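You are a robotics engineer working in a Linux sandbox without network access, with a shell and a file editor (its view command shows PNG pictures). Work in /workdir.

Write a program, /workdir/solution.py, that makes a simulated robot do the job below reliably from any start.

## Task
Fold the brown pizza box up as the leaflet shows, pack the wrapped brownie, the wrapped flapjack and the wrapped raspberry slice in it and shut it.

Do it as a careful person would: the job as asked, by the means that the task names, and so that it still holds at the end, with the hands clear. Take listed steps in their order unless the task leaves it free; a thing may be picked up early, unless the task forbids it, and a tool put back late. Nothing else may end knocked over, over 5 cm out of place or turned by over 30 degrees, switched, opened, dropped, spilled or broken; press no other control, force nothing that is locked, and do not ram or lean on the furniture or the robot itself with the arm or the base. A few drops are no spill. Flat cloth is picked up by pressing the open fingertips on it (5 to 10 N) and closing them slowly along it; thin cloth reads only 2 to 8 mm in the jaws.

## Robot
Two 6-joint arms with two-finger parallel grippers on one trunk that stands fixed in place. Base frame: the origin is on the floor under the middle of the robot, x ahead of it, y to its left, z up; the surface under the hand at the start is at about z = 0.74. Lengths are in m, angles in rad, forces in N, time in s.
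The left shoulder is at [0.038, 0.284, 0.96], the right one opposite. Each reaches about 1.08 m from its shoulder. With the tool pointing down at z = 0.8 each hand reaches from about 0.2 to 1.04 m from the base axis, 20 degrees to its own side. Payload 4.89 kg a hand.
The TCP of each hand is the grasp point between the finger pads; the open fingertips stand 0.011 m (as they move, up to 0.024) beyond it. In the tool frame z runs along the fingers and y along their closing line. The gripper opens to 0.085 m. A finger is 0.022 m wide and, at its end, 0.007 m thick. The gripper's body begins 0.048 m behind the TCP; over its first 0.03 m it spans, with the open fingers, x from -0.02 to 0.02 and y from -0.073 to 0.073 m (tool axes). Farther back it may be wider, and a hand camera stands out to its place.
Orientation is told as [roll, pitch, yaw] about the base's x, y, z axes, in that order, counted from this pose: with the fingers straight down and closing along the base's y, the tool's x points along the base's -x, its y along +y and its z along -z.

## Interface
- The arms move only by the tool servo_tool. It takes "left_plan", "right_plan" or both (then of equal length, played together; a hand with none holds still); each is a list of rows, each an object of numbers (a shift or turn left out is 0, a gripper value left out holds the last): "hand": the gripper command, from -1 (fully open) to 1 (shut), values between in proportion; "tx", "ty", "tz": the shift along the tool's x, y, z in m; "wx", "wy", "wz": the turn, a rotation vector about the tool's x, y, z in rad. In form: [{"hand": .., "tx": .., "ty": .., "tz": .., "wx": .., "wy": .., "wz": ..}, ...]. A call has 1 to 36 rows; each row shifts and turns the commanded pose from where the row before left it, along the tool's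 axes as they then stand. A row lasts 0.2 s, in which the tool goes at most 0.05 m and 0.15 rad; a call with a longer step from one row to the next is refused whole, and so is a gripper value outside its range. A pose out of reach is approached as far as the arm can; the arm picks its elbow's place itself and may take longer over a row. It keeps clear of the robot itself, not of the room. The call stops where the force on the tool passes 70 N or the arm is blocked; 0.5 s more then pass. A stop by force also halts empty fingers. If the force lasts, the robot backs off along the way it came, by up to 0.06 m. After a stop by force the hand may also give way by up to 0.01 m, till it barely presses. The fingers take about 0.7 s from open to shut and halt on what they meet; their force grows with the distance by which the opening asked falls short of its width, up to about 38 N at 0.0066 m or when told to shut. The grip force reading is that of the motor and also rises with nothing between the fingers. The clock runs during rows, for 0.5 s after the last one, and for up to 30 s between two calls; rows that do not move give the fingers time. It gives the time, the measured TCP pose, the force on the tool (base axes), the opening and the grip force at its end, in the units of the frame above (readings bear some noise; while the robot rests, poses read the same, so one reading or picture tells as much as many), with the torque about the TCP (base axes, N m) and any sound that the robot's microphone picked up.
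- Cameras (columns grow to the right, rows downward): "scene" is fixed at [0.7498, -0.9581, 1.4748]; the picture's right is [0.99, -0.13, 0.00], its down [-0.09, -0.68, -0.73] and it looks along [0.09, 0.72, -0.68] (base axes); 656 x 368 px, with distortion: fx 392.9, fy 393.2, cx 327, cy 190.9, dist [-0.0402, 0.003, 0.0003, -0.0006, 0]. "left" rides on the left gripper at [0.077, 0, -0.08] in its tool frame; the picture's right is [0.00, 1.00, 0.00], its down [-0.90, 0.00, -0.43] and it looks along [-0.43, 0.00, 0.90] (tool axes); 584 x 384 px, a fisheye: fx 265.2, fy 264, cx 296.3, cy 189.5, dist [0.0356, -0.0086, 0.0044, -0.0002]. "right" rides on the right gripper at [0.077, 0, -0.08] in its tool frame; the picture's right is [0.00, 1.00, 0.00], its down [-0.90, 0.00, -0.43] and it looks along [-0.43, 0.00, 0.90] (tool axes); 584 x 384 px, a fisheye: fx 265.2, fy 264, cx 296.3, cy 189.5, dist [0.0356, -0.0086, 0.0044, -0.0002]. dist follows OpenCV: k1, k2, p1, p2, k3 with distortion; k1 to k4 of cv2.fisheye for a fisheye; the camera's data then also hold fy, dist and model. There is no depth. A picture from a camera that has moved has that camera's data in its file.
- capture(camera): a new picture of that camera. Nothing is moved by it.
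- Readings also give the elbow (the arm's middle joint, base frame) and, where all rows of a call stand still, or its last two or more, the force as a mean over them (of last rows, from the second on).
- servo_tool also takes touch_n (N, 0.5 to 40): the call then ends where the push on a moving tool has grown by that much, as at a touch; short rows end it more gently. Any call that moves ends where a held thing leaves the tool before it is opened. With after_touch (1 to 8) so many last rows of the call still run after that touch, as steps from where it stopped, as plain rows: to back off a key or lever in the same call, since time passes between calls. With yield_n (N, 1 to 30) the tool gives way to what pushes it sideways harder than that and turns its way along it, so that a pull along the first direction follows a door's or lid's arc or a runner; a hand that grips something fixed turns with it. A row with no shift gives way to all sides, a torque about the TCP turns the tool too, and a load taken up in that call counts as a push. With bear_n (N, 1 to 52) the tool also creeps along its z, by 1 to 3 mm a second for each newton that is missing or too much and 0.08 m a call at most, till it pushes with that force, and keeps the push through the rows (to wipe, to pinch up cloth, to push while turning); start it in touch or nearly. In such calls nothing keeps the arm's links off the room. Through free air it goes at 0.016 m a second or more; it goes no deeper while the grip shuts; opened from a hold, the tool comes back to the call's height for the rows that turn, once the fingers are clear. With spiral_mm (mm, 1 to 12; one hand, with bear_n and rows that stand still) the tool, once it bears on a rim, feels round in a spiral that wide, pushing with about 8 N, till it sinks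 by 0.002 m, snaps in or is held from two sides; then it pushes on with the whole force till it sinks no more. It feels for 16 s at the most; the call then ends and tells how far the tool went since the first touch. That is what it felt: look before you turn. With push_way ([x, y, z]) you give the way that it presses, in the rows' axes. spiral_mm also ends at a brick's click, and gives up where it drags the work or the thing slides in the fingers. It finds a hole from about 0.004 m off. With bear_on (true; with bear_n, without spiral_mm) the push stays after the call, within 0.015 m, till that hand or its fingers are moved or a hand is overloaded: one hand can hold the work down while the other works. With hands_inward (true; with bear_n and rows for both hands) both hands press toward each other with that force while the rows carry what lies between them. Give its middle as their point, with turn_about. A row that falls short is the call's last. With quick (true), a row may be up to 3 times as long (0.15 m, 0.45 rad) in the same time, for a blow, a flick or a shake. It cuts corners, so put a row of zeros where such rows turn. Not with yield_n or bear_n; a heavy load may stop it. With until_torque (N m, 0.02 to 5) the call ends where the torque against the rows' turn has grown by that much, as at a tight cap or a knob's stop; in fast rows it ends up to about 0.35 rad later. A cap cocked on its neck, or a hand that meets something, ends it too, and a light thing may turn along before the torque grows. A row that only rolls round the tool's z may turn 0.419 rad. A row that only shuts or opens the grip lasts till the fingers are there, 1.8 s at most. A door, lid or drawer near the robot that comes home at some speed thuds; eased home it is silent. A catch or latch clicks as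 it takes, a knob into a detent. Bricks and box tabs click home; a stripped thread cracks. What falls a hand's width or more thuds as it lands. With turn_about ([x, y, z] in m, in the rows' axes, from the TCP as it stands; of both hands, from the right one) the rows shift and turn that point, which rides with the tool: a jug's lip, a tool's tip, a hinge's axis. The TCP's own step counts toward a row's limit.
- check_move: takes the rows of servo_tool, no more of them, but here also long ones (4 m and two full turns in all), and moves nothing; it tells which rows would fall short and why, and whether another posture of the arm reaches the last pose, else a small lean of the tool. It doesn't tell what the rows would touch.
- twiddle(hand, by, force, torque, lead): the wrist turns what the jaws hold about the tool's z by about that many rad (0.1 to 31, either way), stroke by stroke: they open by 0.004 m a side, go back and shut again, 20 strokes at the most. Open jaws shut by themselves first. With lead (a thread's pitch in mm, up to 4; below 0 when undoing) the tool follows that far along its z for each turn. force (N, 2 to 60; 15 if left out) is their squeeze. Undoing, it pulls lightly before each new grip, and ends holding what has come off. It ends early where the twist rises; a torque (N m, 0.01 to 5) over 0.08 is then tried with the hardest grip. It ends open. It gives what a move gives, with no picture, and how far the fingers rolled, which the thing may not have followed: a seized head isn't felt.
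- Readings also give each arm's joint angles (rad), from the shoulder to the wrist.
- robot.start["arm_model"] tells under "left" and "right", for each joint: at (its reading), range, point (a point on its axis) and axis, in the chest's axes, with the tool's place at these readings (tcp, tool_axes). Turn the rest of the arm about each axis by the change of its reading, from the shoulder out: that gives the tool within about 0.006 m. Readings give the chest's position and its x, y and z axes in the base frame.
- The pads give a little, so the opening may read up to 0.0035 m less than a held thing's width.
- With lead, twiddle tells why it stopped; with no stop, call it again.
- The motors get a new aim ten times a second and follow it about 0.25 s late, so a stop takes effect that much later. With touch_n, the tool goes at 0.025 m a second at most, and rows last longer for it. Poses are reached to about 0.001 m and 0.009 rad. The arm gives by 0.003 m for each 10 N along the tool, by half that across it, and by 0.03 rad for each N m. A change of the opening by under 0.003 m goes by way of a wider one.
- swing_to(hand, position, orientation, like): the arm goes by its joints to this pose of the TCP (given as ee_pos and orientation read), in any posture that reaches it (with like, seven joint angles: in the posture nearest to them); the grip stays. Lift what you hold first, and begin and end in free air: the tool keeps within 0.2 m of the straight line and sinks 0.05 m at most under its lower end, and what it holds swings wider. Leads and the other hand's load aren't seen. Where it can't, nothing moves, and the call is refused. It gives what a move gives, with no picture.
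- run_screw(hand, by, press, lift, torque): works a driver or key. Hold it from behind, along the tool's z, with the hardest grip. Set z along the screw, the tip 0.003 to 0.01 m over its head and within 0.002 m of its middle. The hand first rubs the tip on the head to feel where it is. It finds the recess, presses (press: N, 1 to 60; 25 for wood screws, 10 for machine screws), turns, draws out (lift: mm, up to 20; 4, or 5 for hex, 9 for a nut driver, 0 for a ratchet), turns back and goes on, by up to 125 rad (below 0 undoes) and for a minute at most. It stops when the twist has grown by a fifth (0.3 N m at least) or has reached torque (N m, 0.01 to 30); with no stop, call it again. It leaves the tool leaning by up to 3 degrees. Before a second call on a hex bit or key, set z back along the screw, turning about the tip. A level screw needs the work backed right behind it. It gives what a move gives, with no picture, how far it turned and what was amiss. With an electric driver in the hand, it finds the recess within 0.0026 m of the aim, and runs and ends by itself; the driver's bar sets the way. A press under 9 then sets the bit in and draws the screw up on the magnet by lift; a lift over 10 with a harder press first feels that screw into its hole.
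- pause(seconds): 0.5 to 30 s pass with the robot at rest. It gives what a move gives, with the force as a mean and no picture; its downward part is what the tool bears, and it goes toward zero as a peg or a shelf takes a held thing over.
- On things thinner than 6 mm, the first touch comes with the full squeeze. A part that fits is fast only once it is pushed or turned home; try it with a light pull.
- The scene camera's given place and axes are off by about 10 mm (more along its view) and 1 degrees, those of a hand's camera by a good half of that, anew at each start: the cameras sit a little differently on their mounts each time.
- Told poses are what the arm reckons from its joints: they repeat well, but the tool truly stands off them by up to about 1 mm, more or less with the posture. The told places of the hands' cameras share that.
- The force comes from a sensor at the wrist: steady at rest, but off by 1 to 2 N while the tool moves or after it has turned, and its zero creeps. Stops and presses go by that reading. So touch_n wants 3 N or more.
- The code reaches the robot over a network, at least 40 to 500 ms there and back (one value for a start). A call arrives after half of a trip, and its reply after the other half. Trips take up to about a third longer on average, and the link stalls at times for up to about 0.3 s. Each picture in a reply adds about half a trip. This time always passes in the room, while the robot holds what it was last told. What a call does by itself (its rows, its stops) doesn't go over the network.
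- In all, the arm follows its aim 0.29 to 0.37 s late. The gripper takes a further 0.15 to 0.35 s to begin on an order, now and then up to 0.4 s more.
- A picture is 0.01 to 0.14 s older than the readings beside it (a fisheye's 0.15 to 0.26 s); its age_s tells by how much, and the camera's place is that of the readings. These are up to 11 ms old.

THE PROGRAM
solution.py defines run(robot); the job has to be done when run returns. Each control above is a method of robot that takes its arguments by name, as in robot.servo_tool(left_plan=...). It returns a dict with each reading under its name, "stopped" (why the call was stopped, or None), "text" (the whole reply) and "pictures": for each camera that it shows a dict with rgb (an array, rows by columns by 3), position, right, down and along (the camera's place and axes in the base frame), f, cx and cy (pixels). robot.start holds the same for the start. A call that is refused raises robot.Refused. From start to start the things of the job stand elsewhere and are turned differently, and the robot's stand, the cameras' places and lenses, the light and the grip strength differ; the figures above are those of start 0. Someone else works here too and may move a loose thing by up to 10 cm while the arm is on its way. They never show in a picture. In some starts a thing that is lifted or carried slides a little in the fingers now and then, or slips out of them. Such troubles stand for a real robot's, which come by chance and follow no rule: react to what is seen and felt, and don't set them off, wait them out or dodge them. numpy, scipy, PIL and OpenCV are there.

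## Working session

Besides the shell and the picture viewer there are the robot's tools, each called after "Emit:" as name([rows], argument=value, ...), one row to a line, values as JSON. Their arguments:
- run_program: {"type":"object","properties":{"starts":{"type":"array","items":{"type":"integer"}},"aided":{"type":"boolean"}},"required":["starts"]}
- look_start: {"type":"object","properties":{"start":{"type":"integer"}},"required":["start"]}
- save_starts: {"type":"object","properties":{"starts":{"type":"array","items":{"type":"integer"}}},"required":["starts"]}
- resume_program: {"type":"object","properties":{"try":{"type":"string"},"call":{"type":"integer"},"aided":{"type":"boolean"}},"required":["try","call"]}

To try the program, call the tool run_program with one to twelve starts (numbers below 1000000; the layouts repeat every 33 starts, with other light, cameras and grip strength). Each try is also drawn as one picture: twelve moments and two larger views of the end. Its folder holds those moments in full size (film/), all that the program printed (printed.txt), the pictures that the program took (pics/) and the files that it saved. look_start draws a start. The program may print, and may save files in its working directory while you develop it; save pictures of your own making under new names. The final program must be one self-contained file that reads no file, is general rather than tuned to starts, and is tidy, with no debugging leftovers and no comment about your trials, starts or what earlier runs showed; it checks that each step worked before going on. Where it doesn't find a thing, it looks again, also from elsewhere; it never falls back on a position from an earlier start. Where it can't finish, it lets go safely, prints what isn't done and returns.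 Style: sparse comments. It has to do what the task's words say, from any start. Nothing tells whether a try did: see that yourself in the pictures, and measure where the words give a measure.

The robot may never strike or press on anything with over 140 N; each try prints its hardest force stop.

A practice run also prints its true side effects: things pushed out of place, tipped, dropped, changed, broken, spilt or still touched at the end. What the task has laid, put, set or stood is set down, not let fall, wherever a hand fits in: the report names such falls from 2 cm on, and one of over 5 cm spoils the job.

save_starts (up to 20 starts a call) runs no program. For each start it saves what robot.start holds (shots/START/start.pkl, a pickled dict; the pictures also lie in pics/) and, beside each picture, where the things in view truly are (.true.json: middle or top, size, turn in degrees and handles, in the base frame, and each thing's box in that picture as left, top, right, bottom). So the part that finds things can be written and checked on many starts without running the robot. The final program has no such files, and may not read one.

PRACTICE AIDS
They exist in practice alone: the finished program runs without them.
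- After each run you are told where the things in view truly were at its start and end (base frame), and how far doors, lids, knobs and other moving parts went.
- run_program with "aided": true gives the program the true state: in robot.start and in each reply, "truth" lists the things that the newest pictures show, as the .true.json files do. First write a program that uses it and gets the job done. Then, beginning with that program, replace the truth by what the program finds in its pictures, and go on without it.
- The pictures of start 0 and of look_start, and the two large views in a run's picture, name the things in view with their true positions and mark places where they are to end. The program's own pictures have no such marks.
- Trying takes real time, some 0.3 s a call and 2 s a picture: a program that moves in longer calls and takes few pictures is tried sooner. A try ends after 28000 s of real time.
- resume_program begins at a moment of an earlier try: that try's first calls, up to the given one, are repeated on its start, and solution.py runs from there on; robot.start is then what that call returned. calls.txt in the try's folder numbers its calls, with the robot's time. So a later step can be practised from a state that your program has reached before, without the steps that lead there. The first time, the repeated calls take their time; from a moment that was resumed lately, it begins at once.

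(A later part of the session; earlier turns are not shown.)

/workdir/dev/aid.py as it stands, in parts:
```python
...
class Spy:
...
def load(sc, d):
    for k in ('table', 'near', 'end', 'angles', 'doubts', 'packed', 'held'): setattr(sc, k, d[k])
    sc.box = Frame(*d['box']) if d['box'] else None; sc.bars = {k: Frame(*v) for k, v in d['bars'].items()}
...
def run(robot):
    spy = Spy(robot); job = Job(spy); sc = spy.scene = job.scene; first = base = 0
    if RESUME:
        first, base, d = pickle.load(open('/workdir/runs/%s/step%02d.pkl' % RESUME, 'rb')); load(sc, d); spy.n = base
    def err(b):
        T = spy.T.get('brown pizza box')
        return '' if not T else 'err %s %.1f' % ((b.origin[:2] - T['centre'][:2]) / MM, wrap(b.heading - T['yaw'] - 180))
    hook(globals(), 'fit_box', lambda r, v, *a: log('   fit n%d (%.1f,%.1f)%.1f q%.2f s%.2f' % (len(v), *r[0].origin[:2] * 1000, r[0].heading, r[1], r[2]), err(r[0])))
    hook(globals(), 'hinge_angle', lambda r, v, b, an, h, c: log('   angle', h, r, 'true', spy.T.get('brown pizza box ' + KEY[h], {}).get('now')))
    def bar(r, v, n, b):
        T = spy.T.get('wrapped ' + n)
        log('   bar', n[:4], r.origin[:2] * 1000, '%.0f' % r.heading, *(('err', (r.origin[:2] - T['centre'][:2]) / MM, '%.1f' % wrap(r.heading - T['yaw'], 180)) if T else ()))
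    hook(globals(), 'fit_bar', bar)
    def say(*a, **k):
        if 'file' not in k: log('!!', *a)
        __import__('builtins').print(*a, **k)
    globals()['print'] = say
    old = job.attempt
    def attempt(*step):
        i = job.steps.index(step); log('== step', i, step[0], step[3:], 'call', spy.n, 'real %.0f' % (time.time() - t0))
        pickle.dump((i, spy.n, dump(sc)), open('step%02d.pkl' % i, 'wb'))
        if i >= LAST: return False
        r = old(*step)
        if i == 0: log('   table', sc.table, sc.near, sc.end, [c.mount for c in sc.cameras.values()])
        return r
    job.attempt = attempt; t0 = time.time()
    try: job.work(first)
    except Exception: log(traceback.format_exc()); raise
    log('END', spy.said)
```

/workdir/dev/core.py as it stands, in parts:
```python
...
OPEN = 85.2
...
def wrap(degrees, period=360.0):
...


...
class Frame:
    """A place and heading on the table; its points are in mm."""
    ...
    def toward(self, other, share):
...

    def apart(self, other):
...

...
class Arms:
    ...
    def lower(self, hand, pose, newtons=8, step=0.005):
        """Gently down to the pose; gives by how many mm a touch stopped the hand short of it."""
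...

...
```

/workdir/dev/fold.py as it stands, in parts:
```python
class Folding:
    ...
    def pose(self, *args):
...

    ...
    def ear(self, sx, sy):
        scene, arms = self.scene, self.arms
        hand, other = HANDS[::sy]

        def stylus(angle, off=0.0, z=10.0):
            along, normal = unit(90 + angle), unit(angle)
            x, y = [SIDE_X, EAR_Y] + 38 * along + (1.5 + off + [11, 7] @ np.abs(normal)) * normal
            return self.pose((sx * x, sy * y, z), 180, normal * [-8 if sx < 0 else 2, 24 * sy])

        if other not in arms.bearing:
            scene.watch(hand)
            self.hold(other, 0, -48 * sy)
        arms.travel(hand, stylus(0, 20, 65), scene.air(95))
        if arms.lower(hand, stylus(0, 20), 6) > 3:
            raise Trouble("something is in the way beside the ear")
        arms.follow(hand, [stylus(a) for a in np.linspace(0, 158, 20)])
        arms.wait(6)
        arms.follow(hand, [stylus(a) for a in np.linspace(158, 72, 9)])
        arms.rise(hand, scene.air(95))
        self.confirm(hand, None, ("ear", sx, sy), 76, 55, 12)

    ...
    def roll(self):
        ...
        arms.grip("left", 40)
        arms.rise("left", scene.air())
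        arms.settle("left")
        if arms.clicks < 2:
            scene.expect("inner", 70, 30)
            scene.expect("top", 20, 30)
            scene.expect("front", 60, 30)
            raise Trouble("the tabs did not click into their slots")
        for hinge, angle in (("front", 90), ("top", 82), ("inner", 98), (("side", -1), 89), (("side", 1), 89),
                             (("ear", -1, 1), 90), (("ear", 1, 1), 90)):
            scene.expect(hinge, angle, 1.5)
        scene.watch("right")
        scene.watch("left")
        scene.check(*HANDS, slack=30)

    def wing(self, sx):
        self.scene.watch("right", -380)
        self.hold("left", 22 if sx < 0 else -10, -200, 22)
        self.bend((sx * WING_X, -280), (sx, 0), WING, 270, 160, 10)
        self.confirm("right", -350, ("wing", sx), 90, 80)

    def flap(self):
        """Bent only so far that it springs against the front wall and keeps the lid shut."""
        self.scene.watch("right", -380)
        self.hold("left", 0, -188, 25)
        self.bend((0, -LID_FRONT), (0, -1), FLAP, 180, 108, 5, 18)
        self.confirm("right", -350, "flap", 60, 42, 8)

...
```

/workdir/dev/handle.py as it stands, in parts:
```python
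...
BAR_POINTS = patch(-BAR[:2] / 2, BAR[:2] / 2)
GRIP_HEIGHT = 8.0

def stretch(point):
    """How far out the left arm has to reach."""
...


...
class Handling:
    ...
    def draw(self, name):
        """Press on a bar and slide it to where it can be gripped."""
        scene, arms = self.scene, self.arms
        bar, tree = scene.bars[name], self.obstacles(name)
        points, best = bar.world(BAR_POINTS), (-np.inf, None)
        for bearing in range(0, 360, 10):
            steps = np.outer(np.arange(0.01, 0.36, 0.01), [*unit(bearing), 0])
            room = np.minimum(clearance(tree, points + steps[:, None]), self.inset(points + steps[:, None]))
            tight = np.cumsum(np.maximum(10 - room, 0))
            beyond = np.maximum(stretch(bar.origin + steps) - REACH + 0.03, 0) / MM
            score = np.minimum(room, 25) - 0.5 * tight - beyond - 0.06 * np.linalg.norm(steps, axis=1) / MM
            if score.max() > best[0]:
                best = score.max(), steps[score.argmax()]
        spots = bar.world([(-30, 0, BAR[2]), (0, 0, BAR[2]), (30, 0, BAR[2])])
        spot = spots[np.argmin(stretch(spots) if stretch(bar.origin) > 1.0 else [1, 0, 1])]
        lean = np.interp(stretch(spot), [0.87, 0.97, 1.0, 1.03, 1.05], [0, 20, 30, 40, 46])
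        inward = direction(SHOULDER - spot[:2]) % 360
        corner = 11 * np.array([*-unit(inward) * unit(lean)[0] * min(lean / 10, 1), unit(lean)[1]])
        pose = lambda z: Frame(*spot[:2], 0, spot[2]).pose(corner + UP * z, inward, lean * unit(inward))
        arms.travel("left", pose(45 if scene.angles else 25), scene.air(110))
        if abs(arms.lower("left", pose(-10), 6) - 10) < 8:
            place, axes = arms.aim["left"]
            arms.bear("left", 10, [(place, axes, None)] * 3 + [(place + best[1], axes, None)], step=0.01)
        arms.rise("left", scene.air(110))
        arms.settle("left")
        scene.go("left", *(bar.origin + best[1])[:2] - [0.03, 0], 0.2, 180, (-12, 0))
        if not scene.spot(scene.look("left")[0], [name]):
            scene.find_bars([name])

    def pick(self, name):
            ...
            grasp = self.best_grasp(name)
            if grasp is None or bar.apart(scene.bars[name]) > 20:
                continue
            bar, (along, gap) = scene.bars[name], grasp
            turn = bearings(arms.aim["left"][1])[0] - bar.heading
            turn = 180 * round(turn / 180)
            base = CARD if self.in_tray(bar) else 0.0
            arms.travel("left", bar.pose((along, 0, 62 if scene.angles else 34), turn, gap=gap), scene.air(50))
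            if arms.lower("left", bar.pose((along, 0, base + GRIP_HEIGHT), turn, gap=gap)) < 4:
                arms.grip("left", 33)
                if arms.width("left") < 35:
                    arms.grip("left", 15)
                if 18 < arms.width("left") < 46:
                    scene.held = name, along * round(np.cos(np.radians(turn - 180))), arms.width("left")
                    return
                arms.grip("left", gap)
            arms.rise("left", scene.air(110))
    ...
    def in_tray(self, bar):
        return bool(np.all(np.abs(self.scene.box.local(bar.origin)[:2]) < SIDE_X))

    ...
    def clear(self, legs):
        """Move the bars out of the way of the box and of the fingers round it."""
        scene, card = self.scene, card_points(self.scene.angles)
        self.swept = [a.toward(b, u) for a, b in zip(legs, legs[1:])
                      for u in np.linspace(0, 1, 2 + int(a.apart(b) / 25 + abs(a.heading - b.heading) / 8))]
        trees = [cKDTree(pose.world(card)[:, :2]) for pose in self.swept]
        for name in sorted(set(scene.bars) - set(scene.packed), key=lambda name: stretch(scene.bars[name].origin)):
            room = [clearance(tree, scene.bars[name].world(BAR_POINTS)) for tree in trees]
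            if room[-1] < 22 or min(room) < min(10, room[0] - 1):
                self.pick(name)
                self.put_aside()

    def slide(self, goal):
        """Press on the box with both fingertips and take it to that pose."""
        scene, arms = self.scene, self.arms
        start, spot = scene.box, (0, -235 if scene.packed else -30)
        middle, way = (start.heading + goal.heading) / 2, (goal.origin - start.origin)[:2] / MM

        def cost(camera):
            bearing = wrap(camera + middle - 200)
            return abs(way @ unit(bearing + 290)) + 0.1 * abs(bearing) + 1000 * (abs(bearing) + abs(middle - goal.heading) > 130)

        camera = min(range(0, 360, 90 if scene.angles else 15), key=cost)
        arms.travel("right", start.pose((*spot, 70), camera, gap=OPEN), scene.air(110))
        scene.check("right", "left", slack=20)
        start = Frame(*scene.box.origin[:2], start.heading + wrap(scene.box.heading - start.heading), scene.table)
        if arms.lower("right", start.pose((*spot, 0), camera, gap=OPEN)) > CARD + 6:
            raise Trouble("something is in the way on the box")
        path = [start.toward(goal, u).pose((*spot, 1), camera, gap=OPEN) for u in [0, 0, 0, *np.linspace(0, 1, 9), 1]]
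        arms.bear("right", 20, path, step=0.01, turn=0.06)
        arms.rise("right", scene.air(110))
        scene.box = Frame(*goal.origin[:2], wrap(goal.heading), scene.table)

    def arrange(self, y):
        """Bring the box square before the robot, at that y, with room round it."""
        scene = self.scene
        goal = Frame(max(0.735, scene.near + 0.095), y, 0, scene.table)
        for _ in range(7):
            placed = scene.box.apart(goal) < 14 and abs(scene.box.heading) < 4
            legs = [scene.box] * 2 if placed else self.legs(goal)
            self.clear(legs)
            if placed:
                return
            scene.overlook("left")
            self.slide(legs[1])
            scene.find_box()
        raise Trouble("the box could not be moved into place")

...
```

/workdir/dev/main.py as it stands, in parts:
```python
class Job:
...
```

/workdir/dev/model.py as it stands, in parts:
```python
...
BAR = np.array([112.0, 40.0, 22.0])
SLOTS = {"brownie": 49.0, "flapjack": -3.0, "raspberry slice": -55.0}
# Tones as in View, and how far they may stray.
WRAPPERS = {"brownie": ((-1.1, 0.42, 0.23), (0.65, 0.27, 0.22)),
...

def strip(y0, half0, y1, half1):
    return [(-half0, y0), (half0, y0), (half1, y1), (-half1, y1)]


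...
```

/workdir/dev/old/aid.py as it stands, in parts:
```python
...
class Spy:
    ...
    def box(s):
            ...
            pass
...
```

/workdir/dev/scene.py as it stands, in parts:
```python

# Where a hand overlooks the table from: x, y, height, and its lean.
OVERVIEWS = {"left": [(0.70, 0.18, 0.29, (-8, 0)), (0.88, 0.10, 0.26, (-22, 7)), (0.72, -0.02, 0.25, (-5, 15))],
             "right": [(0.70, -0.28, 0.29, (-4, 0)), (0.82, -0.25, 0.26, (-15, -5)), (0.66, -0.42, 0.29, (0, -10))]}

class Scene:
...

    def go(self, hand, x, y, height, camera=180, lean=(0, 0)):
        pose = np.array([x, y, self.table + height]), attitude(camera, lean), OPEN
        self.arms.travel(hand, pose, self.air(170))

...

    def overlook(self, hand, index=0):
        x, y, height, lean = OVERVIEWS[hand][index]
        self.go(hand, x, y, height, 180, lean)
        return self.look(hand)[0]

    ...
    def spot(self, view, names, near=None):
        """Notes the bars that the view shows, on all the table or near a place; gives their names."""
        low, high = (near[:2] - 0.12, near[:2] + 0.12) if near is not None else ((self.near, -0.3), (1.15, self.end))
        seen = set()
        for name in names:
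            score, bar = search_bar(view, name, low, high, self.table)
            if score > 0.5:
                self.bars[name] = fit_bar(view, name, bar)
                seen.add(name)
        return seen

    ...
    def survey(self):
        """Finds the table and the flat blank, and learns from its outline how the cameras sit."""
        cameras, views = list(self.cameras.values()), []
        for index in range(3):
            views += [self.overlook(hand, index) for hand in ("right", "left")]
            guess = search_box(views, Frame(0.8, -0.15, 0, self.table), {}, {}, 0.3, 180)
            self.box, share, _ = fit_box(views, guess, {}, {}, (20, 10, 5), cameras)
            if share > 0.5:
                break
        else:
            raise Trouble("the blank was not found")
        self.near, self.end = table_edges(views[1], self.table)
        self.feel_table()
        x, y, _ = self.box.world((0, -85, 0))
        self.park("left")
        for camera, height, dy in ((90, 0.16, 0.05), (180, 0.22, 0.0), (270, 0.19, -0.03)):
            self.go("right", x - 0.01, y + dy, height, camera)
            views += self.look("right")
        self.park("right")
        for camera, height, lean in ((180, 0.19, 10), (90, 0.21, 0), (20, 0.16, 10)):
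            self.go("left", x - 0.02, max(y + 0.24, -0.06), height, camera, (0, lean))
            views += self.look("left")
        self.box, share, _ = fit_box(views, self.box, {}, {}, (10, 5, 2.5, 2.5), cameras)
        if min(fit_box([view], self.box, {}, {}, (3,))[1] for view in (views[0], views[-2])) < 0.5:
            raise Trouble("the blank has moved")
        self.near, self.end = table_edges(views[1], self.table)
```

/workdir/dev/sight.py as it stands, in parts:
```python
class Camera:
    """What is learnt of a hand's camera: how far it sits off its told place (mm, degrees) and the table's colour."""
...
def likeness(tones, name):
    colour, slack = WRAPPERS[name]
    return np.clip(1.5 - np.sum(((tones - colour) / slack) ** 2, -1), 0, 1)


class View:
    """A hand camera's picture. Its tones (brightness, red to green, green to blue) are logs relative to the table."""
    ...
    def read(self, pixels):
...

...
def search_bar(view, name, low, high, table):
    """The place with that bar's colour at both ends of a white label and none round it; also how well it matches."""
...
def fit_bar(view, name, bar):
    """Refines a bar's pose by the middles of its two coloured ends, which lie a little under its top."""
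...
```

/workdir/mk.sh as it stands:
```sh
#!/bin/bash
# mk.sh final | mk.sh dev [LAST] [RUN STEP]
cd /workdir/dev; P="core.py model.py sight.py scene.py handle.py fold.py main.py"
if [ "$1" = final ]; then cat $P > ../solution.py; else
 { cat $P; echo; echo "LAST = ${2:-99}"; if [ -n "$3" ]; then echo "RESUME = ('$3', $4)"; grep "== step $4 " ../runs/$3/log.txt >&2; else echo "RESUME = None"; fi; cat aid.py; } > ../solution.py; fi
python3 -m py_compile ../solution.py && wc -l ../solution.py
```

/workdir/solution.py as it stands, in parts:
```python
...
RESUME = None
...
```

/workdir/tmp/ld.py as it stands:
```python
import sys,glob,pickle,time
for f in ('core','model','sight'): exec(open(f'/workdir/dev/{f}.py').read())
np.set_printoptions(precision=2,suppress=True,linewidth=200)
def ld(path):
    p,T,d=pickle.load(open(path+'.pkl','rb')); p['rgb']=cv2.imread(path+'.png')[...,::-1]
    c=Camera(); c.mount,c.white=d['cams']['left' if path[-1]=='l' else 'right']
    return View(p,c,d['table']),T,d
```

```bash
cd /workdir; python3 - <<'E'
s=open('dev/model.py').read()
a=s.index('# Tones as in View'); b=s.index('def strip')
s=s[:a]+'''# The least and the most brightness, warmth and redness, as logs relative to the table.
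WRAPPERS = {"brownie": ((-3.0, 0.08, 0.02), (-0.3, 1.8, 0.32)),
            "flapjack": ((-1.4, 0.6, -1.1), (0.6, 1.9, -0.26)),
            "raspberry slice": ((-1.2, 0.1, 0.27), (0.6, 1.0, 1.0)),
            "label": ((-0.6, -0.2, -0.1), (0.9, 0.24, 0.1))}


'''+s[b:]
open('dev/model.py','w').write(s)
s=open('dev/sight.py').read()
s=s.replace('''    colour, slack = WRAPPERS[name]
    return np.clip(1.5 - np.sum(((tones - colour) / slack) ** 2, -1), 0, 1)
''','''    (low, high), traits = WRAPPERS[name], cv2.blur(tones, (3, 3)) @ [[1, 0, 0], [0, 1, 1], [0, 1, -1]]
    return np.clip(0.5 + np.min(np.minimum(traits - low, high - traits) / [0.2, 0.08, 0.04], -1), 0, 1)
''')
open('dev/sight.py','w').write(s)
E
cat > tmp/a.py <<'E'
exec(open('tmp/ld.py').read())
import json
R={n:[] for n in SLOTS}
def test(v,T,tag):
    for n in SLOTS:
        t=T.get('wrapped '+n)
        if not t or t['centre'][2]>0.76: continue
        s,b=search_bar(v,n,(0.58,-0.2),(1.15,0.45),0.74); 
        if s>0.2: b=fit_bar(v,n,b)
        R[n].append((s,np.linalg.norm(b.origin[:2]-t['centre'][:2])*1000,abs(wrap(b.heading-t['yaw'],180)),tag))
for f in sorted(glob.glob('runs/037_start22/p*.pkl'))[:110:2]:
    v,T,d=ld(f[:-4]); test(v,T,f[-10:-4])
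for s in range(0,33,2):
    st=pickle.load(open(f'shots/{s}/start.pkl','rb')); T={}
    for f in glob.glob(f'shots/{s}/pics/*.true.json'):
        d=json.load(open(f)); T.update({t['name']:t for t in (d if isinstance(d,list) else d.get('things',d))})
    test(View(st['pictures']['left'],Camera(),0.74),T,s)
for k,v in R.items(): print(k,' '.join('%s:%.2f/%.0f/%.0f'%(a[3],*a[:3]) for a in v if a[0]>0.2 and (a[0]<0.7 or a[1]>4 or a[2]>3)),'good',sum(a[0]>0.7 for a in v))
for f in ('037_start22/p440_l','037_start22/p455_l'):
    v,T,d=ld('runs/'+f); R={n:[] for n in SLOTS}; test(v,T,f); print(R['brownie'])
E
time python3 tmp/a.py
```

```text
brownie p003_r:0.95/11/1 p053_l:0.48/563/46 p129_r:0.30/457/28 p136_r:0.25/427/48 p153_l:0.21/635/25 p173_r:0.21/462/28 p232_l:0.24/547/28 p251_l:0.20/216/89 p263_l:0.25/509/25 p297_r:0.21/485/28 p305_r:0.27/397/77 p374_l:0.22/638/35 p396_r:0.21/609/27 p404_r:0.21/516/37 p446_r:0.99/4/0 0:1.00/10/2 2:1.00/10/0 4:1.00/6/1 6:0.36/9/10 10:1.00/5/0 12:0.98/13/0 14:0.87/10/3 18:1.00/9/0 20:0.97/7/0 22:1.00/8/0 24:1.00/14/0 28:0.99/9/0 32:1.00/4/0 good 44
flapjack p003_r:0.48/11/0 p024_r:0.48/2/1 p031_l:0.35/4/5 0:0.87/11/0 2:0.91/8/0 4:0.94/7/2 6:0.71/14/3 10:0.91/8/0 14:0.86/13/1 16:0.86/4/1 20:0.86/7/0 22:0.90/10/0 24:0.86/15/0 28:0.96/10/1 32:0.87/5/1 good 33
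raspberry slice p016_r:1.00/5/0 p037_l:0.87/5/1 p067_l:0.89/5/1 p083_l:0.86/6/1 p087_l:0.86/6/1 p099_l:0.86/6/1 p210_r:0.59/5/5 p314_r:0.56/5/5 p446_r:0.52/5/6 p524_l:0.75/4/3 p532_l:0.65/5/5 p539_l:0.69/4/4 p546_l:0.69/4/4 p554_l:0.69/4/5 p562_l:0.65/4/5 0:0.83/15/1 2:0.97/9/0 4:0.68/6/1 6:0.97/19/0 8:0.99/6/0 10:0.94/7/1 18:0.97/13/0 20:1.00/6/1 24:0.89/16/0 28:0.82/8/0 32:0.65/2/1 good 33
[(np.float32(0.9762409), np.float64(3.179724504094598), 0.125061548166002, '037_start22/p440_l')]
[(np.float32(0.73023164), np.float64(3.224623619641759), 0.576364684011196, '037_start22/p455_l')]
real	1m46.294s
user	1m45.549s
sys	0m0.810s
```

```bash
cd /workdir; python3 - <<'E'
def sub(f,*pairs):
    s=open(f).read()
    for a,b in pairs:
        assert a in s,(f,a); s=s.replace(a,b)
    open(f,'w').write(s)
open('tmp/ed.py','w').write('''def sub(f,*pairs):
    f='/workdir/dev/'+f; s=open(f).read()
    for a,b in pairs:
        assert a in s,(f,a); s=s.replace(a,b)
    open(f,'w').write(s)
''')
sub('dev/model.py',('"brownie": 49.0, "flapjack": -3.0, "raspberry slice": -55.0','"brownie": 45.0, "flapjack": -7.0, "raspberry slice": -59.0'))
sub('dev/scene.py',('if score > 0.5:','if score > (0.6 if near is None else 0.5):'),
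('''    def overlook(self, hand, index=0):
        x, y, height, lean = OVERVIEWS[hand][index]
        self.go(hand, x, y, height, 180, lean)
        return''','''    def overlook(self, hand, index):
        self.go(hand, *OVERVIEWS[hand][index])
        return'''),
('''# Where a hand overlooks the table from: x, y, height, and its lean.
OVERVIEWS = {"left": [(0.70, 0.18, 0.29, (-8, 0)), (0.88, 0.10, 0.26, (-22, 7)), (0.72, -0.02, 0.25, (-5, 15))],
             "right": [(0.70, -0.28, 0.29, (-4, 0)), (0.82, -0.25, 0.26, (-15, -5)), (0.66, -0.42, 0.29, (0, -10))]}''',
'''# Where a hand overlooks the table from: x, y, height, and its lean.
OVERVIEWS = {"left": [(0.70, 0.18, 0.29, (-8, 0)), (0.88, 0.10, 0.26, (-22, 7)), (0.72, -0.02, 0.25, (-5, 15))],
             "right": [(0.70, -0.28, 0.29, (-4, 0)), (0.82, -0.25, 0.26, (-15, -5)), (0.66, -0.42, 0.29, (0, -10))]}'''),
('def go(self, hand, x, y, height, camera=180, lean=(0, 0)):','def go(self, hand, x, y, height, lean=(0, 0), camera=180):'),
('self.go("right", x - 0.01, y + dy, height, camera)','self.go("right", x - 0.01, y + dy, height, camera=camera)'),
('height, camera, (0, lean))','height, (0, lean), camera)'))
sub('dev/handle.py',('GRIP_HEIGHT = 8.0','GRIP_HEIGHT = 10.0'),('0.2, 180, (-12, 0))','0.2, (-12, 0))'),
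('''            if arms.lower("left", bar.pose((along, 0, base + GRIP_HEIGHT), turn, gap=gap)) < 4:''',
'''            if arms.lower("left", (*bar.pose((along, 0, base + GRIP_HEIGHT), turn, gap=BAR[1])[:2], gap)) < 4:'''),
('scene.overlook("left")\n','scene.go("left", *OVERVIEWS["left"][0])\n'),
('''        for name in sorted(set(scene.bars) - set(scene.packed), key=lambda name: stretch(scene.bars[name].origin)):
''','''        loose = [name for name, bar in scene.bars.items() if not self.in_tray(bar)]
        for name in sorted(loose, key=lambda name: stretch(scene.bars[name].origin)):
'''),
('''        return bool(np.all(''','''        return "top" in self.scene.angles and bool(np.all('''),
('(0, -235 if scene.packed else -30)','(0, -235 if any(map(self.in_tray, scene.bars.values())) else -30)'),
('''        path = [start.toward(goal, u).pose((*spot, 1), camera, gap=OPEN) for u in [0, 0, 0, *np.linspace(0, 1, 9), 1]]
''','''        # The fingers give before the box follows, so the hand goes a little farther.
        way, turn = (goal.origin - start.origin)[:2], goal.heading - start.heading
        beyond = Frame(*goal.origin[:2] + way * min(1.0, 0.04 + 5 / (start.apart(goal) + 1e-6)),
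                       goal.heading + np.clip(turn, -3.5, 3.5), scene.table)
        path = [start.toward(beyond, u).pose((*spot, 1), camera, gap=OPEN) for u in [0, 0, 0, *np.linspace(0, 1, 9), 1]]
'''),
('''        for _ in range(7):
            placed = scene.box.apart(goal) < 14 and abs(scene.box.heading) < 4
''','''        for off, askew in [(24, 6)] + [(12, 3.5)] * 3 + [(20, 5)] * 4:
            placed = scene.box.apart(goal) < off and abs(scene.box.heading) < askew
'''))
sub('dev/fold.py',('("ear", sx, sy), 76, 55, 12)','("ear", sx, sy), 90, 55, 8)'),('"flap", 60, 42, 8','"flap", 55, 42, 8'),('("wing", sx), 90, 80','("wing", sx), 92, 80'),
('("top", 82), ("inner", 98)','("top", 87), ("inner", 93)'))
sub('dev/aid.py',('''    spy = Spy(robot); job = Job(spy); sc = spy.scene = job.scene; first = base = 0
    if RESUME:''','''    spy = Spy(robot); resumed = robot.start.get('t', 1) > 0
    if resumed: spy.start = robot.pause(seconds=0.5)
    job = Job(spy); sc = spy.scene = job.scene; first = base = 0
    if resumed:'''),("load(sc, d); spy.n = base","load(sc, d); spy.n = base + 1"))
E
./mk.sh dev 99 037_start22 13; sed -n 412,417p runs/037_start22/calls.txt; grep -E "slide.bear|fit n2.*" runs/037_start3/log.txt | grep -B1 -A1 slide.bear | tail -12
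```

```text
1354 ../solution.py
412 819.0 s servo_tool
413 820.0 s servo_tool
414 821.2 s pause
415 821.4 s capture
416 823.9 s servo_tool
417 824.9 s servo_tool
--
   fit n2 (735.5,-75.1)4.1 q0.85 s0.21 err [ 0.5 -0.1] 0.1
#846 1239s arrange.slide.bear R(-0.0,-29.9,1.7) F(2,-1,19) w86
   fit n2 (734.8,-75.0)4.0 q0.91 s0.15 err [-0.2 -0. ] -0.0
--
   fit n2 (738.9,-77.8)3.5 q0.90 s0.18 err [-1.1  0.2] -0.5
#1004 1571s arrange.slide.bear R(1.3,45.8,-1.3) F(-1,-7,18) w88 box=(741,-12,741)2/t0
   fit n2 (739.9,-11.6)2.1 q0.93 s0.15 err [-0.1  0.4] 0.1
--
   fit n2 (743.2,-12.5)2.1 q0.97 s0.19 err [-0.8  0.5] 0.1
#1077 1715s arrange.slide.bear R(-4.4,-18.9,0.9) F(5,-5,20) w87 box=(738,-5,741)2/t0
   fit n2 (737.4,-4.3)1.7 q0.99 s0.15 err [-0.6 -0.3] -0.3== step 13 pack the brownie ('brownie',) call 415 real 884
```

Emit:
resume_program(try="037_start22", call=415, aided=true)

```text
start 22: the program ran to its end; ended at 1071 s after 134 calls; force stops 0; side effects: none; picture: runs/038_start22/film.png
truly, at the start (base frame, m): brown pizza box middle [0.745, -0.111, 0.741], turned -179.0 degrees; wrapped brownie middle [0.742, 0.171, 0.751], turned -93.0 degrees; brown pizza box inside top [0.745, -0.113, 0.743], turned -179.0 degrees; wrapped flapjack middle [0.827, 0.169, 0.751], turned 63.0 degrees; wrapped raspberry slice middle [0.949, -0.035, 0.751], turned -70.0 degrees; brown pizza box right back ear middle [0.631, -0.236, 0.741], turned to 0.0 degrees (shut 90.0, open 0.0); brown pizza box back wall middle [0.748, -0.233, 0.741], turned to -0.0 degrees (shut 90.0, open 0.0); brown pizza box right lid wing middle [0.644, -0.356, 0.741], turned to 0.0 degrees (shut 90.0, open 0.0); brown pizza box right side middle [0.628, -0.114, 0.741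], turned to 0.0 degrees (shut 90.0, open 0.0); brown pizza box inner wall middle [0.741, 0.068, 0.741], turned to 0.0 degrees (shut 90.0, open 0.0); brown pizza box lid middle [0.751, -0.35, 0.741], turned to 0.0 degrees (shut 90.0, open 0.0); brown pizza box right front ear middle [0.625, 0.009, 0.741], turned to -0.0 degrees (shut 90.0, open 0.0); brown pizza box wall top middle [0.742, 0.04, 0.741], turned to -0.0 degrees (shut 90.0, open 0.0); brown pizza box front wall middle [0.742, 0.011, 0.741], turned to -0.0 degrees (shut 90.0, open 0.0); brown pizza box left back ear middle [0.865, -0.23, 0.741], turned to 0.0 degrees (shut 90.0, open 0.0); brown pizza box left lid wing middle [0.858, -0.351, 0.741], turned to 0.0 degrees (shut 90.0, open 0.0)
truly, at the end (base frame, m): brown pizza box back wall middle [0.747, -0.105, 0.767], turned to 89.6 degrees (shut 90.0, open 0.0); brown pizza box wall top middle [0.744, 0.086, 0.793], turned to 88.1 degrees (shut 90.0, open 0.0); brown pizza box front wall middle [0.744, 0.089, 0.767], turned to 89.4 degrees (shut 90.0, open 0.0); brown pizza box inner wall middle [0.744, 0.082, 0.768], turned to 91.1 degrees (shut 90.0, open 0.0)
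truly, parts that move: brown pizza box right back ear turns from 90 (shut) to 0 (open) degrees: 0 at the start, -17.9 to 157.7 on the way, 91.7 at the end; brown pizza box back wall turns from 90 (shut) to 0 (open) degrees: -0 at the start, -0.6 to 90.5 on the way, 89.6 at the end; brown pizza box right lid wing turns from 90 (shut) to 0 (open) degrees: 0 at the start, 0 to 156.6 on the way, 90.7 at the end; brown pizza box right side turns from 90 (shut) to 0 (open) degrees: 0 at the start, 0 to 142.6 on the way, 89.2 at the end; brown pizza box inner wall turns from 90 (shut) to 0 (open) degrees: 0 at the start, 0 to 130 on the way, 91.1 at the end; brown pizza box lid turns from 90 (shut) to 0 (open) degrees: 0 at the start, -2.1 to 90.6 on the way, 90.6 at the end; brown pizza box right front ear turns from 90 (shut) to 0 (open) degrees: -0 at the start, -18 to 156.1 on the way, 89.6 at the end; brown pizza box wall top turns from 90 (shut) to 0 (open) degrees: -0 at the start, -0 to 90.1 on the way, 88.1 at the end
The box is folded, packed and shut.
```

```bash
cd /workdir; cut -c1-150 runs/038_start22/log.txt | grep -v "look p" | tail -135
```

```text
== step 13 pack the brownie ('brownie',) call 416 real 0
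#417 825s pack.watch.travel R(0.3,-199.7,189.8) F(2,4,-3) w85
#418 826s travel.rise.shift L(-0.2,-186.4,73.3) F(-0,-0,-0) w85
#419 827s travel.rise.settle L(-0.1,-186.6,73.9) F(-1,-0,0) w85
#420 831s pack.pick.travel L(-106.1,368.5,86.5) F(-1,-1,-1) w63 RFE=90
#421 832s pack.pick.travel L(-107.1,367.8,84.4) F(-1,-1,-1) w63
   bar brow [633.9 360.3] 90 err [ 1.9 -0.7] -0.8
   bar flap [714.6 360.5] 93 err [ 2.6 -0.5] 2.8
   bar rasp [790.5 360.3] 89 err [-2.5 -1.7] -0.7
#424 836s pack.pick.travel L(-105.7,368.2,61.5) F(-1,-1,-2) w63
#425 838s pack.pick.lower L(-105.2,368.4,14.2) F(0,0,0) w63 FW=89
#426 841s pack.pick.grip L(-105.2,368.4,10.0) F(0,0,0) w40 brow=(634,361,751)90/t0
#427 845s pack.carry.travel L(-0.8,44.3,81.5) F(-1,4,0) w40 brow=(742,38,822)-179/t1 LFE=90
#428 846s pack.carry.travel L(-0.4,45.6,83.2) F(-1,3,0) w40 brow=(742,39,824)-179/t1
   fit n2 (743.5,-5.5)0.8 q0.94 s0.23 err [0.5 1.5] -0.2
#432 850s pack.carry.travel L(0.8,45.1,83.2) F(-0,3,0) w40 brow=(743,40,824)-179/t1
#433 850s pack.carry.travel L(-0.3,45.7,82.9) F(-0,3,0) w40 brow=(741,40,824)-179/t1
#434 854s pack.set_down.lower L(-0.5,45.8,13.1) F(0,0,1) w40 box=(743,-7,741)1/t0 brow=(741,40,754)-179/t0 stop 15 (left hand): the force on the tool 
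#435 856s pack.set_down.grip L(-0.5,45.8,13.9) F(-0,0,-0) w46
#436 858s set_down.rise.shift L(-0.7,46.2,87.9) F(-0,-0,-1) w46
#437 859s pack.set_down.settle L(-1.1,46.2,88.4) F(-1,-0,-0) w46
#438 860s pack.travel L(-0.3,44.7,129.3) F(0,0,-0) w85
   bar brow [744.6  40.5] 1 err [3.6 0.5] -0.0
== step 14 pack the flapjack ('flapjack',) call 440 real 33
#441 864s pack.watch.travel R(1.0,-199.6,190.3) F(2,5,-3) w85
#442 865s pack.watch.travel R(-0.3,-200.1,190.2) F(2,4,-3) w85
#443 869s pack.pick.travel L(-22.8,366.3,84.1) F(0,-3,-1) w64
#444 870s pack.pick.travel L(-22.5,366.0,85.1) F(0,-3,-1) w64
   bar flap [713.6 359.8] 90 err [ 1.6 -1.2] 0.0
   bar rasp [795.  362.7] 93 err [2.  0.7] 2.6
#447 873s pack.pick.travel L(-24.6,365.2,61.2) F(0,-3,-1) w64
#448 874s pack.pick.travel L(-24.3,365.5,62.3) F(0,-3,-0) w64
#449 877s pack.pick.lower L(-24.0,365.3,15.3) F(0,0,-0) w64
#450 879s pack.pick.grip L(-24.0,365.3,10.9) F(0,0,0) w40 flap=(714,360,751)-90/t0
#451 884s pack.carry.travel L(-0.9,-7.2,86.2) F(-0,3,-1) w40 flap=(742,-13,826)0/t1
#452 886s pack.carry.travel L(0.4,-7.2,81.4) F(-0,3,-0) w40 flap=(743,-13,821)0/t1
   fit n2 (743.6,-5.5)0.9 q0.95 s0.22 err [0.6 1.5] -0.1
#456 889s pack.carry.travel L(0.3,-7.2,81.4) F(-0,3,-0) w40
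#457 890s pack.carry.travel L(0.2,-7.4,83.6) F(-1,3,-1) w40 flap=(743,-13,823)0/t1
#458 894s pack.set_down.lower L(0.4,-7.5,14.0) F(0,-0,1) w40 flap=(743,-13,754)0/t1 stop 15 (left hand): the force on the tool changed by as much as w
#459 896s pack.set_down.grip L(0.4,-7.5,14.8) F(0,-0,1) w46 brow=(741,46,754)-179/t0 flap=(743,-13,754)0/t0
#460 897s set_down.rise.shift L(0.0,-7.3,88.1) F(0,0,0) w46
#461 898s pack.set_down.settle L(-0.1,-7.3,87.9) F(0,0,-0) w46
#462 900s pack.travel L(0.3,-7.2,130.5) F(0,-0,0) w85
#463 901s pack.travel L(0.2,-7.3,129.2) F(-0,-0,0) w85
   bar flap [746.3 -12.7] -0 err [3.3 0.3] -0.0
== step 15 pack the raspberry slice ('raspberry slice',) call 465 real 65
#466 904s pack.watch.travel R(-0.5,-200.1,190.0) F(3,5,-3) w85
#467 908s pack.pick.travel L(57.0,368.2,85.7) F(-0,-3,-0) w64
#468 908s pack.pick.travel L(57.5,366.5,85.2) F(1,-3,-0) w64
   bar rasp [794.2 360.7] 89 err [ 1.2 -1.3] -0.6
#471 912s pack.pick.travel L(56.4,364.2,61.8) F(-0,-3,-1) w64
#472 913s pack.pick.travel L(55.9,365.8,62.0) F(0,-3,-0) w64
#473 915s pack.pick.lower L(56.5,366.0,15.0) F(0,-0,0) w64
#474 918s pack.pick.grip L(56.5,366.2,10.7) F(-0,0,0) w40 rasp=(794,362,751)-90/t0
#475 922s pack.carry.travel L(-0.9,-57.9,82.1) F(-1,3,-0) w40 rasp=(743,-63,822)1/t0
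#476 923s pack.carry.travel L(-0.2,-59.5,82.8) F(-1,3,-0) w40 rasp=(744,-65,823)1/t0
   fit n2 (743.6,-5.4)1.0 q0.91 s0.24 err [0.6 1.6] 0.0
#480 927s pack.carry.travel L(-0.3,-59.6,82.7) F(-0,3,-0) w40
#481 928s pack.carry.travel L(-0.0,-58.7,83.6) F(-0,3,-0) w40 rasp=(744,-64,823)1/t0
#482 931s pack.set_down.lower L(0.5,-58.3,17.6) F(-0,0,1) w40 rasp=(745,-64,757)1/t0 stop 15 (left hand): the force on the tool changed by as much as 
#483 933s pack.set_down.grip L(0.5,-58.4,18.5) F(0,-0,0) w47 rasp=(745,-64,754)1/t0
#484 934s set_down.rise.shift L(-0.1,-58.2,87.6) F(0,-0,0) w47
#485 936s pack.set_down.settle L(-0.0,-58.3,87.5) F(0,-1,0) w47
#486 937s pack.travel L(-0.2,-58.2,130.6) F(0,-0,0) w85
#487 938s pack.travel L(0.3,-59.8,129.5) F(-0,-0,0) w85
   bar rasp [747.9 -63.2] 0 err [2.9 0.8] -0.8
== step 16 raise the lid () call 489 real 96
#490 942s steady.watch.travel R(-1.6,-330.5,190.4) F(2,5,-2) w85
#491 943s steady.watch.travel R(0.1,-329.5,190.1) F(3,5,-3) w85
#492 947s steady.hold.travel L(-0.0,92.1,77.7) F(1,-2,1) w85
#493 948s steady.hold.travel L(0.1,93.1,77.5) F(1,-2,2) w85
   fit n2 (744.4,-6.3)0.9 q0.93 s0.19 err [1.4 0.7] -0.1
#497 951s lift.steady.hold L(-0.6,92.7,77.5) F(1,-2,2) w85
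#498 952s steady.hold.lower L(-0.5,93.0,58.1) F(-0,0,0) w85
#499 954s steady.hold.bear L(0.6,93.8,53.5) F(-3,2,21) w86 FW=90
#500 957s lift.travel R(-86.5,-293.7,61.0) F(-1,7,-2) w29
#501 960s lift.lower R(-86.0,-261.6,15.9) F(-0,0,0) w29 RW=93
#502 962s lift.grip R(-86.3,-261.2,14.6) F(0,-0,0) w3 RW=90
#503 967s lift R(-85.9,-88.5,168.0) F(6,-10,-2) w3 box=(744,-8,743)1/t1 brow=(742,45,754)-179/t1 flap=(744,-14,755)0/t1 rasp=(746,-65,756)1/t1 RW=91 L
#504 976s lift.wait box=(745,-8,743)1/t1 brow=(743,45,754)-179/t1
#505 978s lift.grip R(-85.6,-87.4,167.3) F(8,-7,-1) w30 box=(745,-8,741)1/t0 brow=(743,45,754)-179/t0 flap=(744,-14,754)0/t0 rasp=(746,-65,754)1/t0 RB
#506 979s lift R(-85.2,-47.2,197.2) F(8,-7,-1) w30
== step 17 bend the lid over () call 506 real 137
#507 983s crease.travel R(-0.3,-360.0,66.0) F(-0,1,0) w0 LID=-2
#508 984s crease.travel R(-0.0,-360.2,64.4) F(-1,0,0) w0
#509 986s crease R(0.8,-294.7,64.6) F(-0,0,-0) w0
#510 992s crease R(2.4,-29.9,87.1) F(0,-2,1) w0 LID=63 BW=90
#511 998s crease.wait flap=(745,-15,754)0/t0 rasp=(746,-66,754)1/t0
#512 1001s crease R(1.5,-152.0,109.1) F(-0,0,-0) w0 brow=(743,44,754)-179/t0 LID=35 BW=49
== step 18 shut the lid () call 512 real 169
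#513 1005s shut.travel R(1.0,-211.0,73.3) F(-1,-6,4) w85 box=(745,-9,741)1/t0 LID=34 BW=48
#514 1006s shut.travel R(0.6,-211.1,75.0) F(-1,-5,3) w85
#515 1008s shut R(0.8,-162.4,90.6) F(-1,-6,4) w85 LID=36 BW=58
#516 1009s shut R(1.1,-126.3,92.9) F(-1,-6,3) w85 LID=41 BW=72
#517 1011s shut R(1.4,-96.7,83.1) F(-1,-6,3) w85 LID=48 BW=82
#518 1013s shut R(1.2,-83.9,75.6) F(-0,-6,4) w85 BW=87 LID=52
#519 1014s shut R(2.0,-73.8,66.2) F(-1,-7,4) w85 BW=90 LID=58
#520 1015s shut.clamp R(2.2,-65.0,59.7) F(-1,-8,4) w85 LID=64
#521 1017s shut.shift L(0.5,98.9,56.1) F(0,0,-0) w85 FW=89 LID=65 LFE=90 RFE=90 stop 1 (left hand): the held thing left the tool;  one
#522 1018s shut.shift L(-0.2,138.9,76.2) F(1,0,0) w85 LID=64
#523 1019s shut.settle L(-0.2,139.0,76.3) F(0,0,-0) w85
#524 1021s shut.travel L(0.4,141.1,75.7) F(-1,-0,-2) w85
#525 1022s shut.clamp R(2.4,-62.8,58.0) F(-0,-7,4) w85 LID=69
#526 1024s shut L(0.1,119.0,75.3) F(-0,0,-1) w85
#527 1025s shut L(0.5,110.7,67.5) F(0,1,-2) w85 FLAP=67
#528 1027s shut L(0.5,102.1,61.5) F(0,1,-2) w85 FLAP=81 LID=68
#529 1028s shut L(0.2,93.6,57.9) F(1,2,-2) w85 FLAP=93
#530 1029s shut.clamp R(2.5,-62.2,57.5) F(-2,-8,9) w86 FLAP=98 LID=71
#531 1031s shut.clamp R(2.6,-61.2,53.6) F(-1,-8,7) w86 rasp=(747,-66,754)1/t0 FLAP=100 LID=76
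#532 1032s shut.clamp R(2.3,-59.8,52.5) F(-2,-10,8) w86 brow=(744,44,754)-179/t0 FLAP=99 LID=79
#533 1034s shut L(-0.0,140.9,87.2) F(-0,-0,-2) w85 box=(745,-8,741)1/t0 brow=(744,45,754)-179/t0 flap=(745,-14,754)0/t0 rasp=(747,-65,754)1/t0 LID=80 
#534 1035s shut.clamp R(2.5,-58.6,48.5) F(1,-7,4) w85 LID=85 FLAP=94
#535 1036s shut.clamp R(2.7,-58.6,46.8) F(0,-8,4) w85 LID=88 FLAP=92
#536 1038s shut.clamp R(3.0,-57.8,45.0) F(0,-8,5) w85 LID=90 FLAP=90
#538 1049s shut.shift R(2.2,-62.4,48.9) F(0,-6,2) w85 LID=91
#539 1051s shut.rise.shift R(2.2,-62.8,188.0) F(0,-7,2) w85
#540 1053s shut.travel L(0.0,180.3,120.1) F(0,0,1) w85
   fit n1 (747.5,-7.6)0.5 q0.85 s0.36 err [2.5 0.4] -0.5
   angle lid 90.0 true 90.6
!! The box is folded, packed and shut.
#544 1060s let_go.rise.shift L(-4.6,181.5,191.5) F(1,1,0) w85
#545 1061s let_go.settle L(-4.5,181.4,191.6) F(0,0,1) w85
#546 1062s let_go.settle R(-0.3,-61.4,187.9) F(0,-7,2) w85
#547 1066s park.go.travel L(-123.8,408.8,248.7) F(-1,2,-2) w85
#548 1070s park.go.travel R(-129.6,-391.9,249.8) F(1,-7,2) w85
#549 1071s park.go.travel R(-131.1,-390.3,248.6) F(1,-7,2) w85
END {'box': '(745,-8,741)1/t0', 'brow': '(744,45,754)-179/t0', 'flap': '(745,-14,754)0/t0', 'rasp': '(747,-65,754)1/t0', 'LID': '91', 'BW': '90', 'LW'
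```

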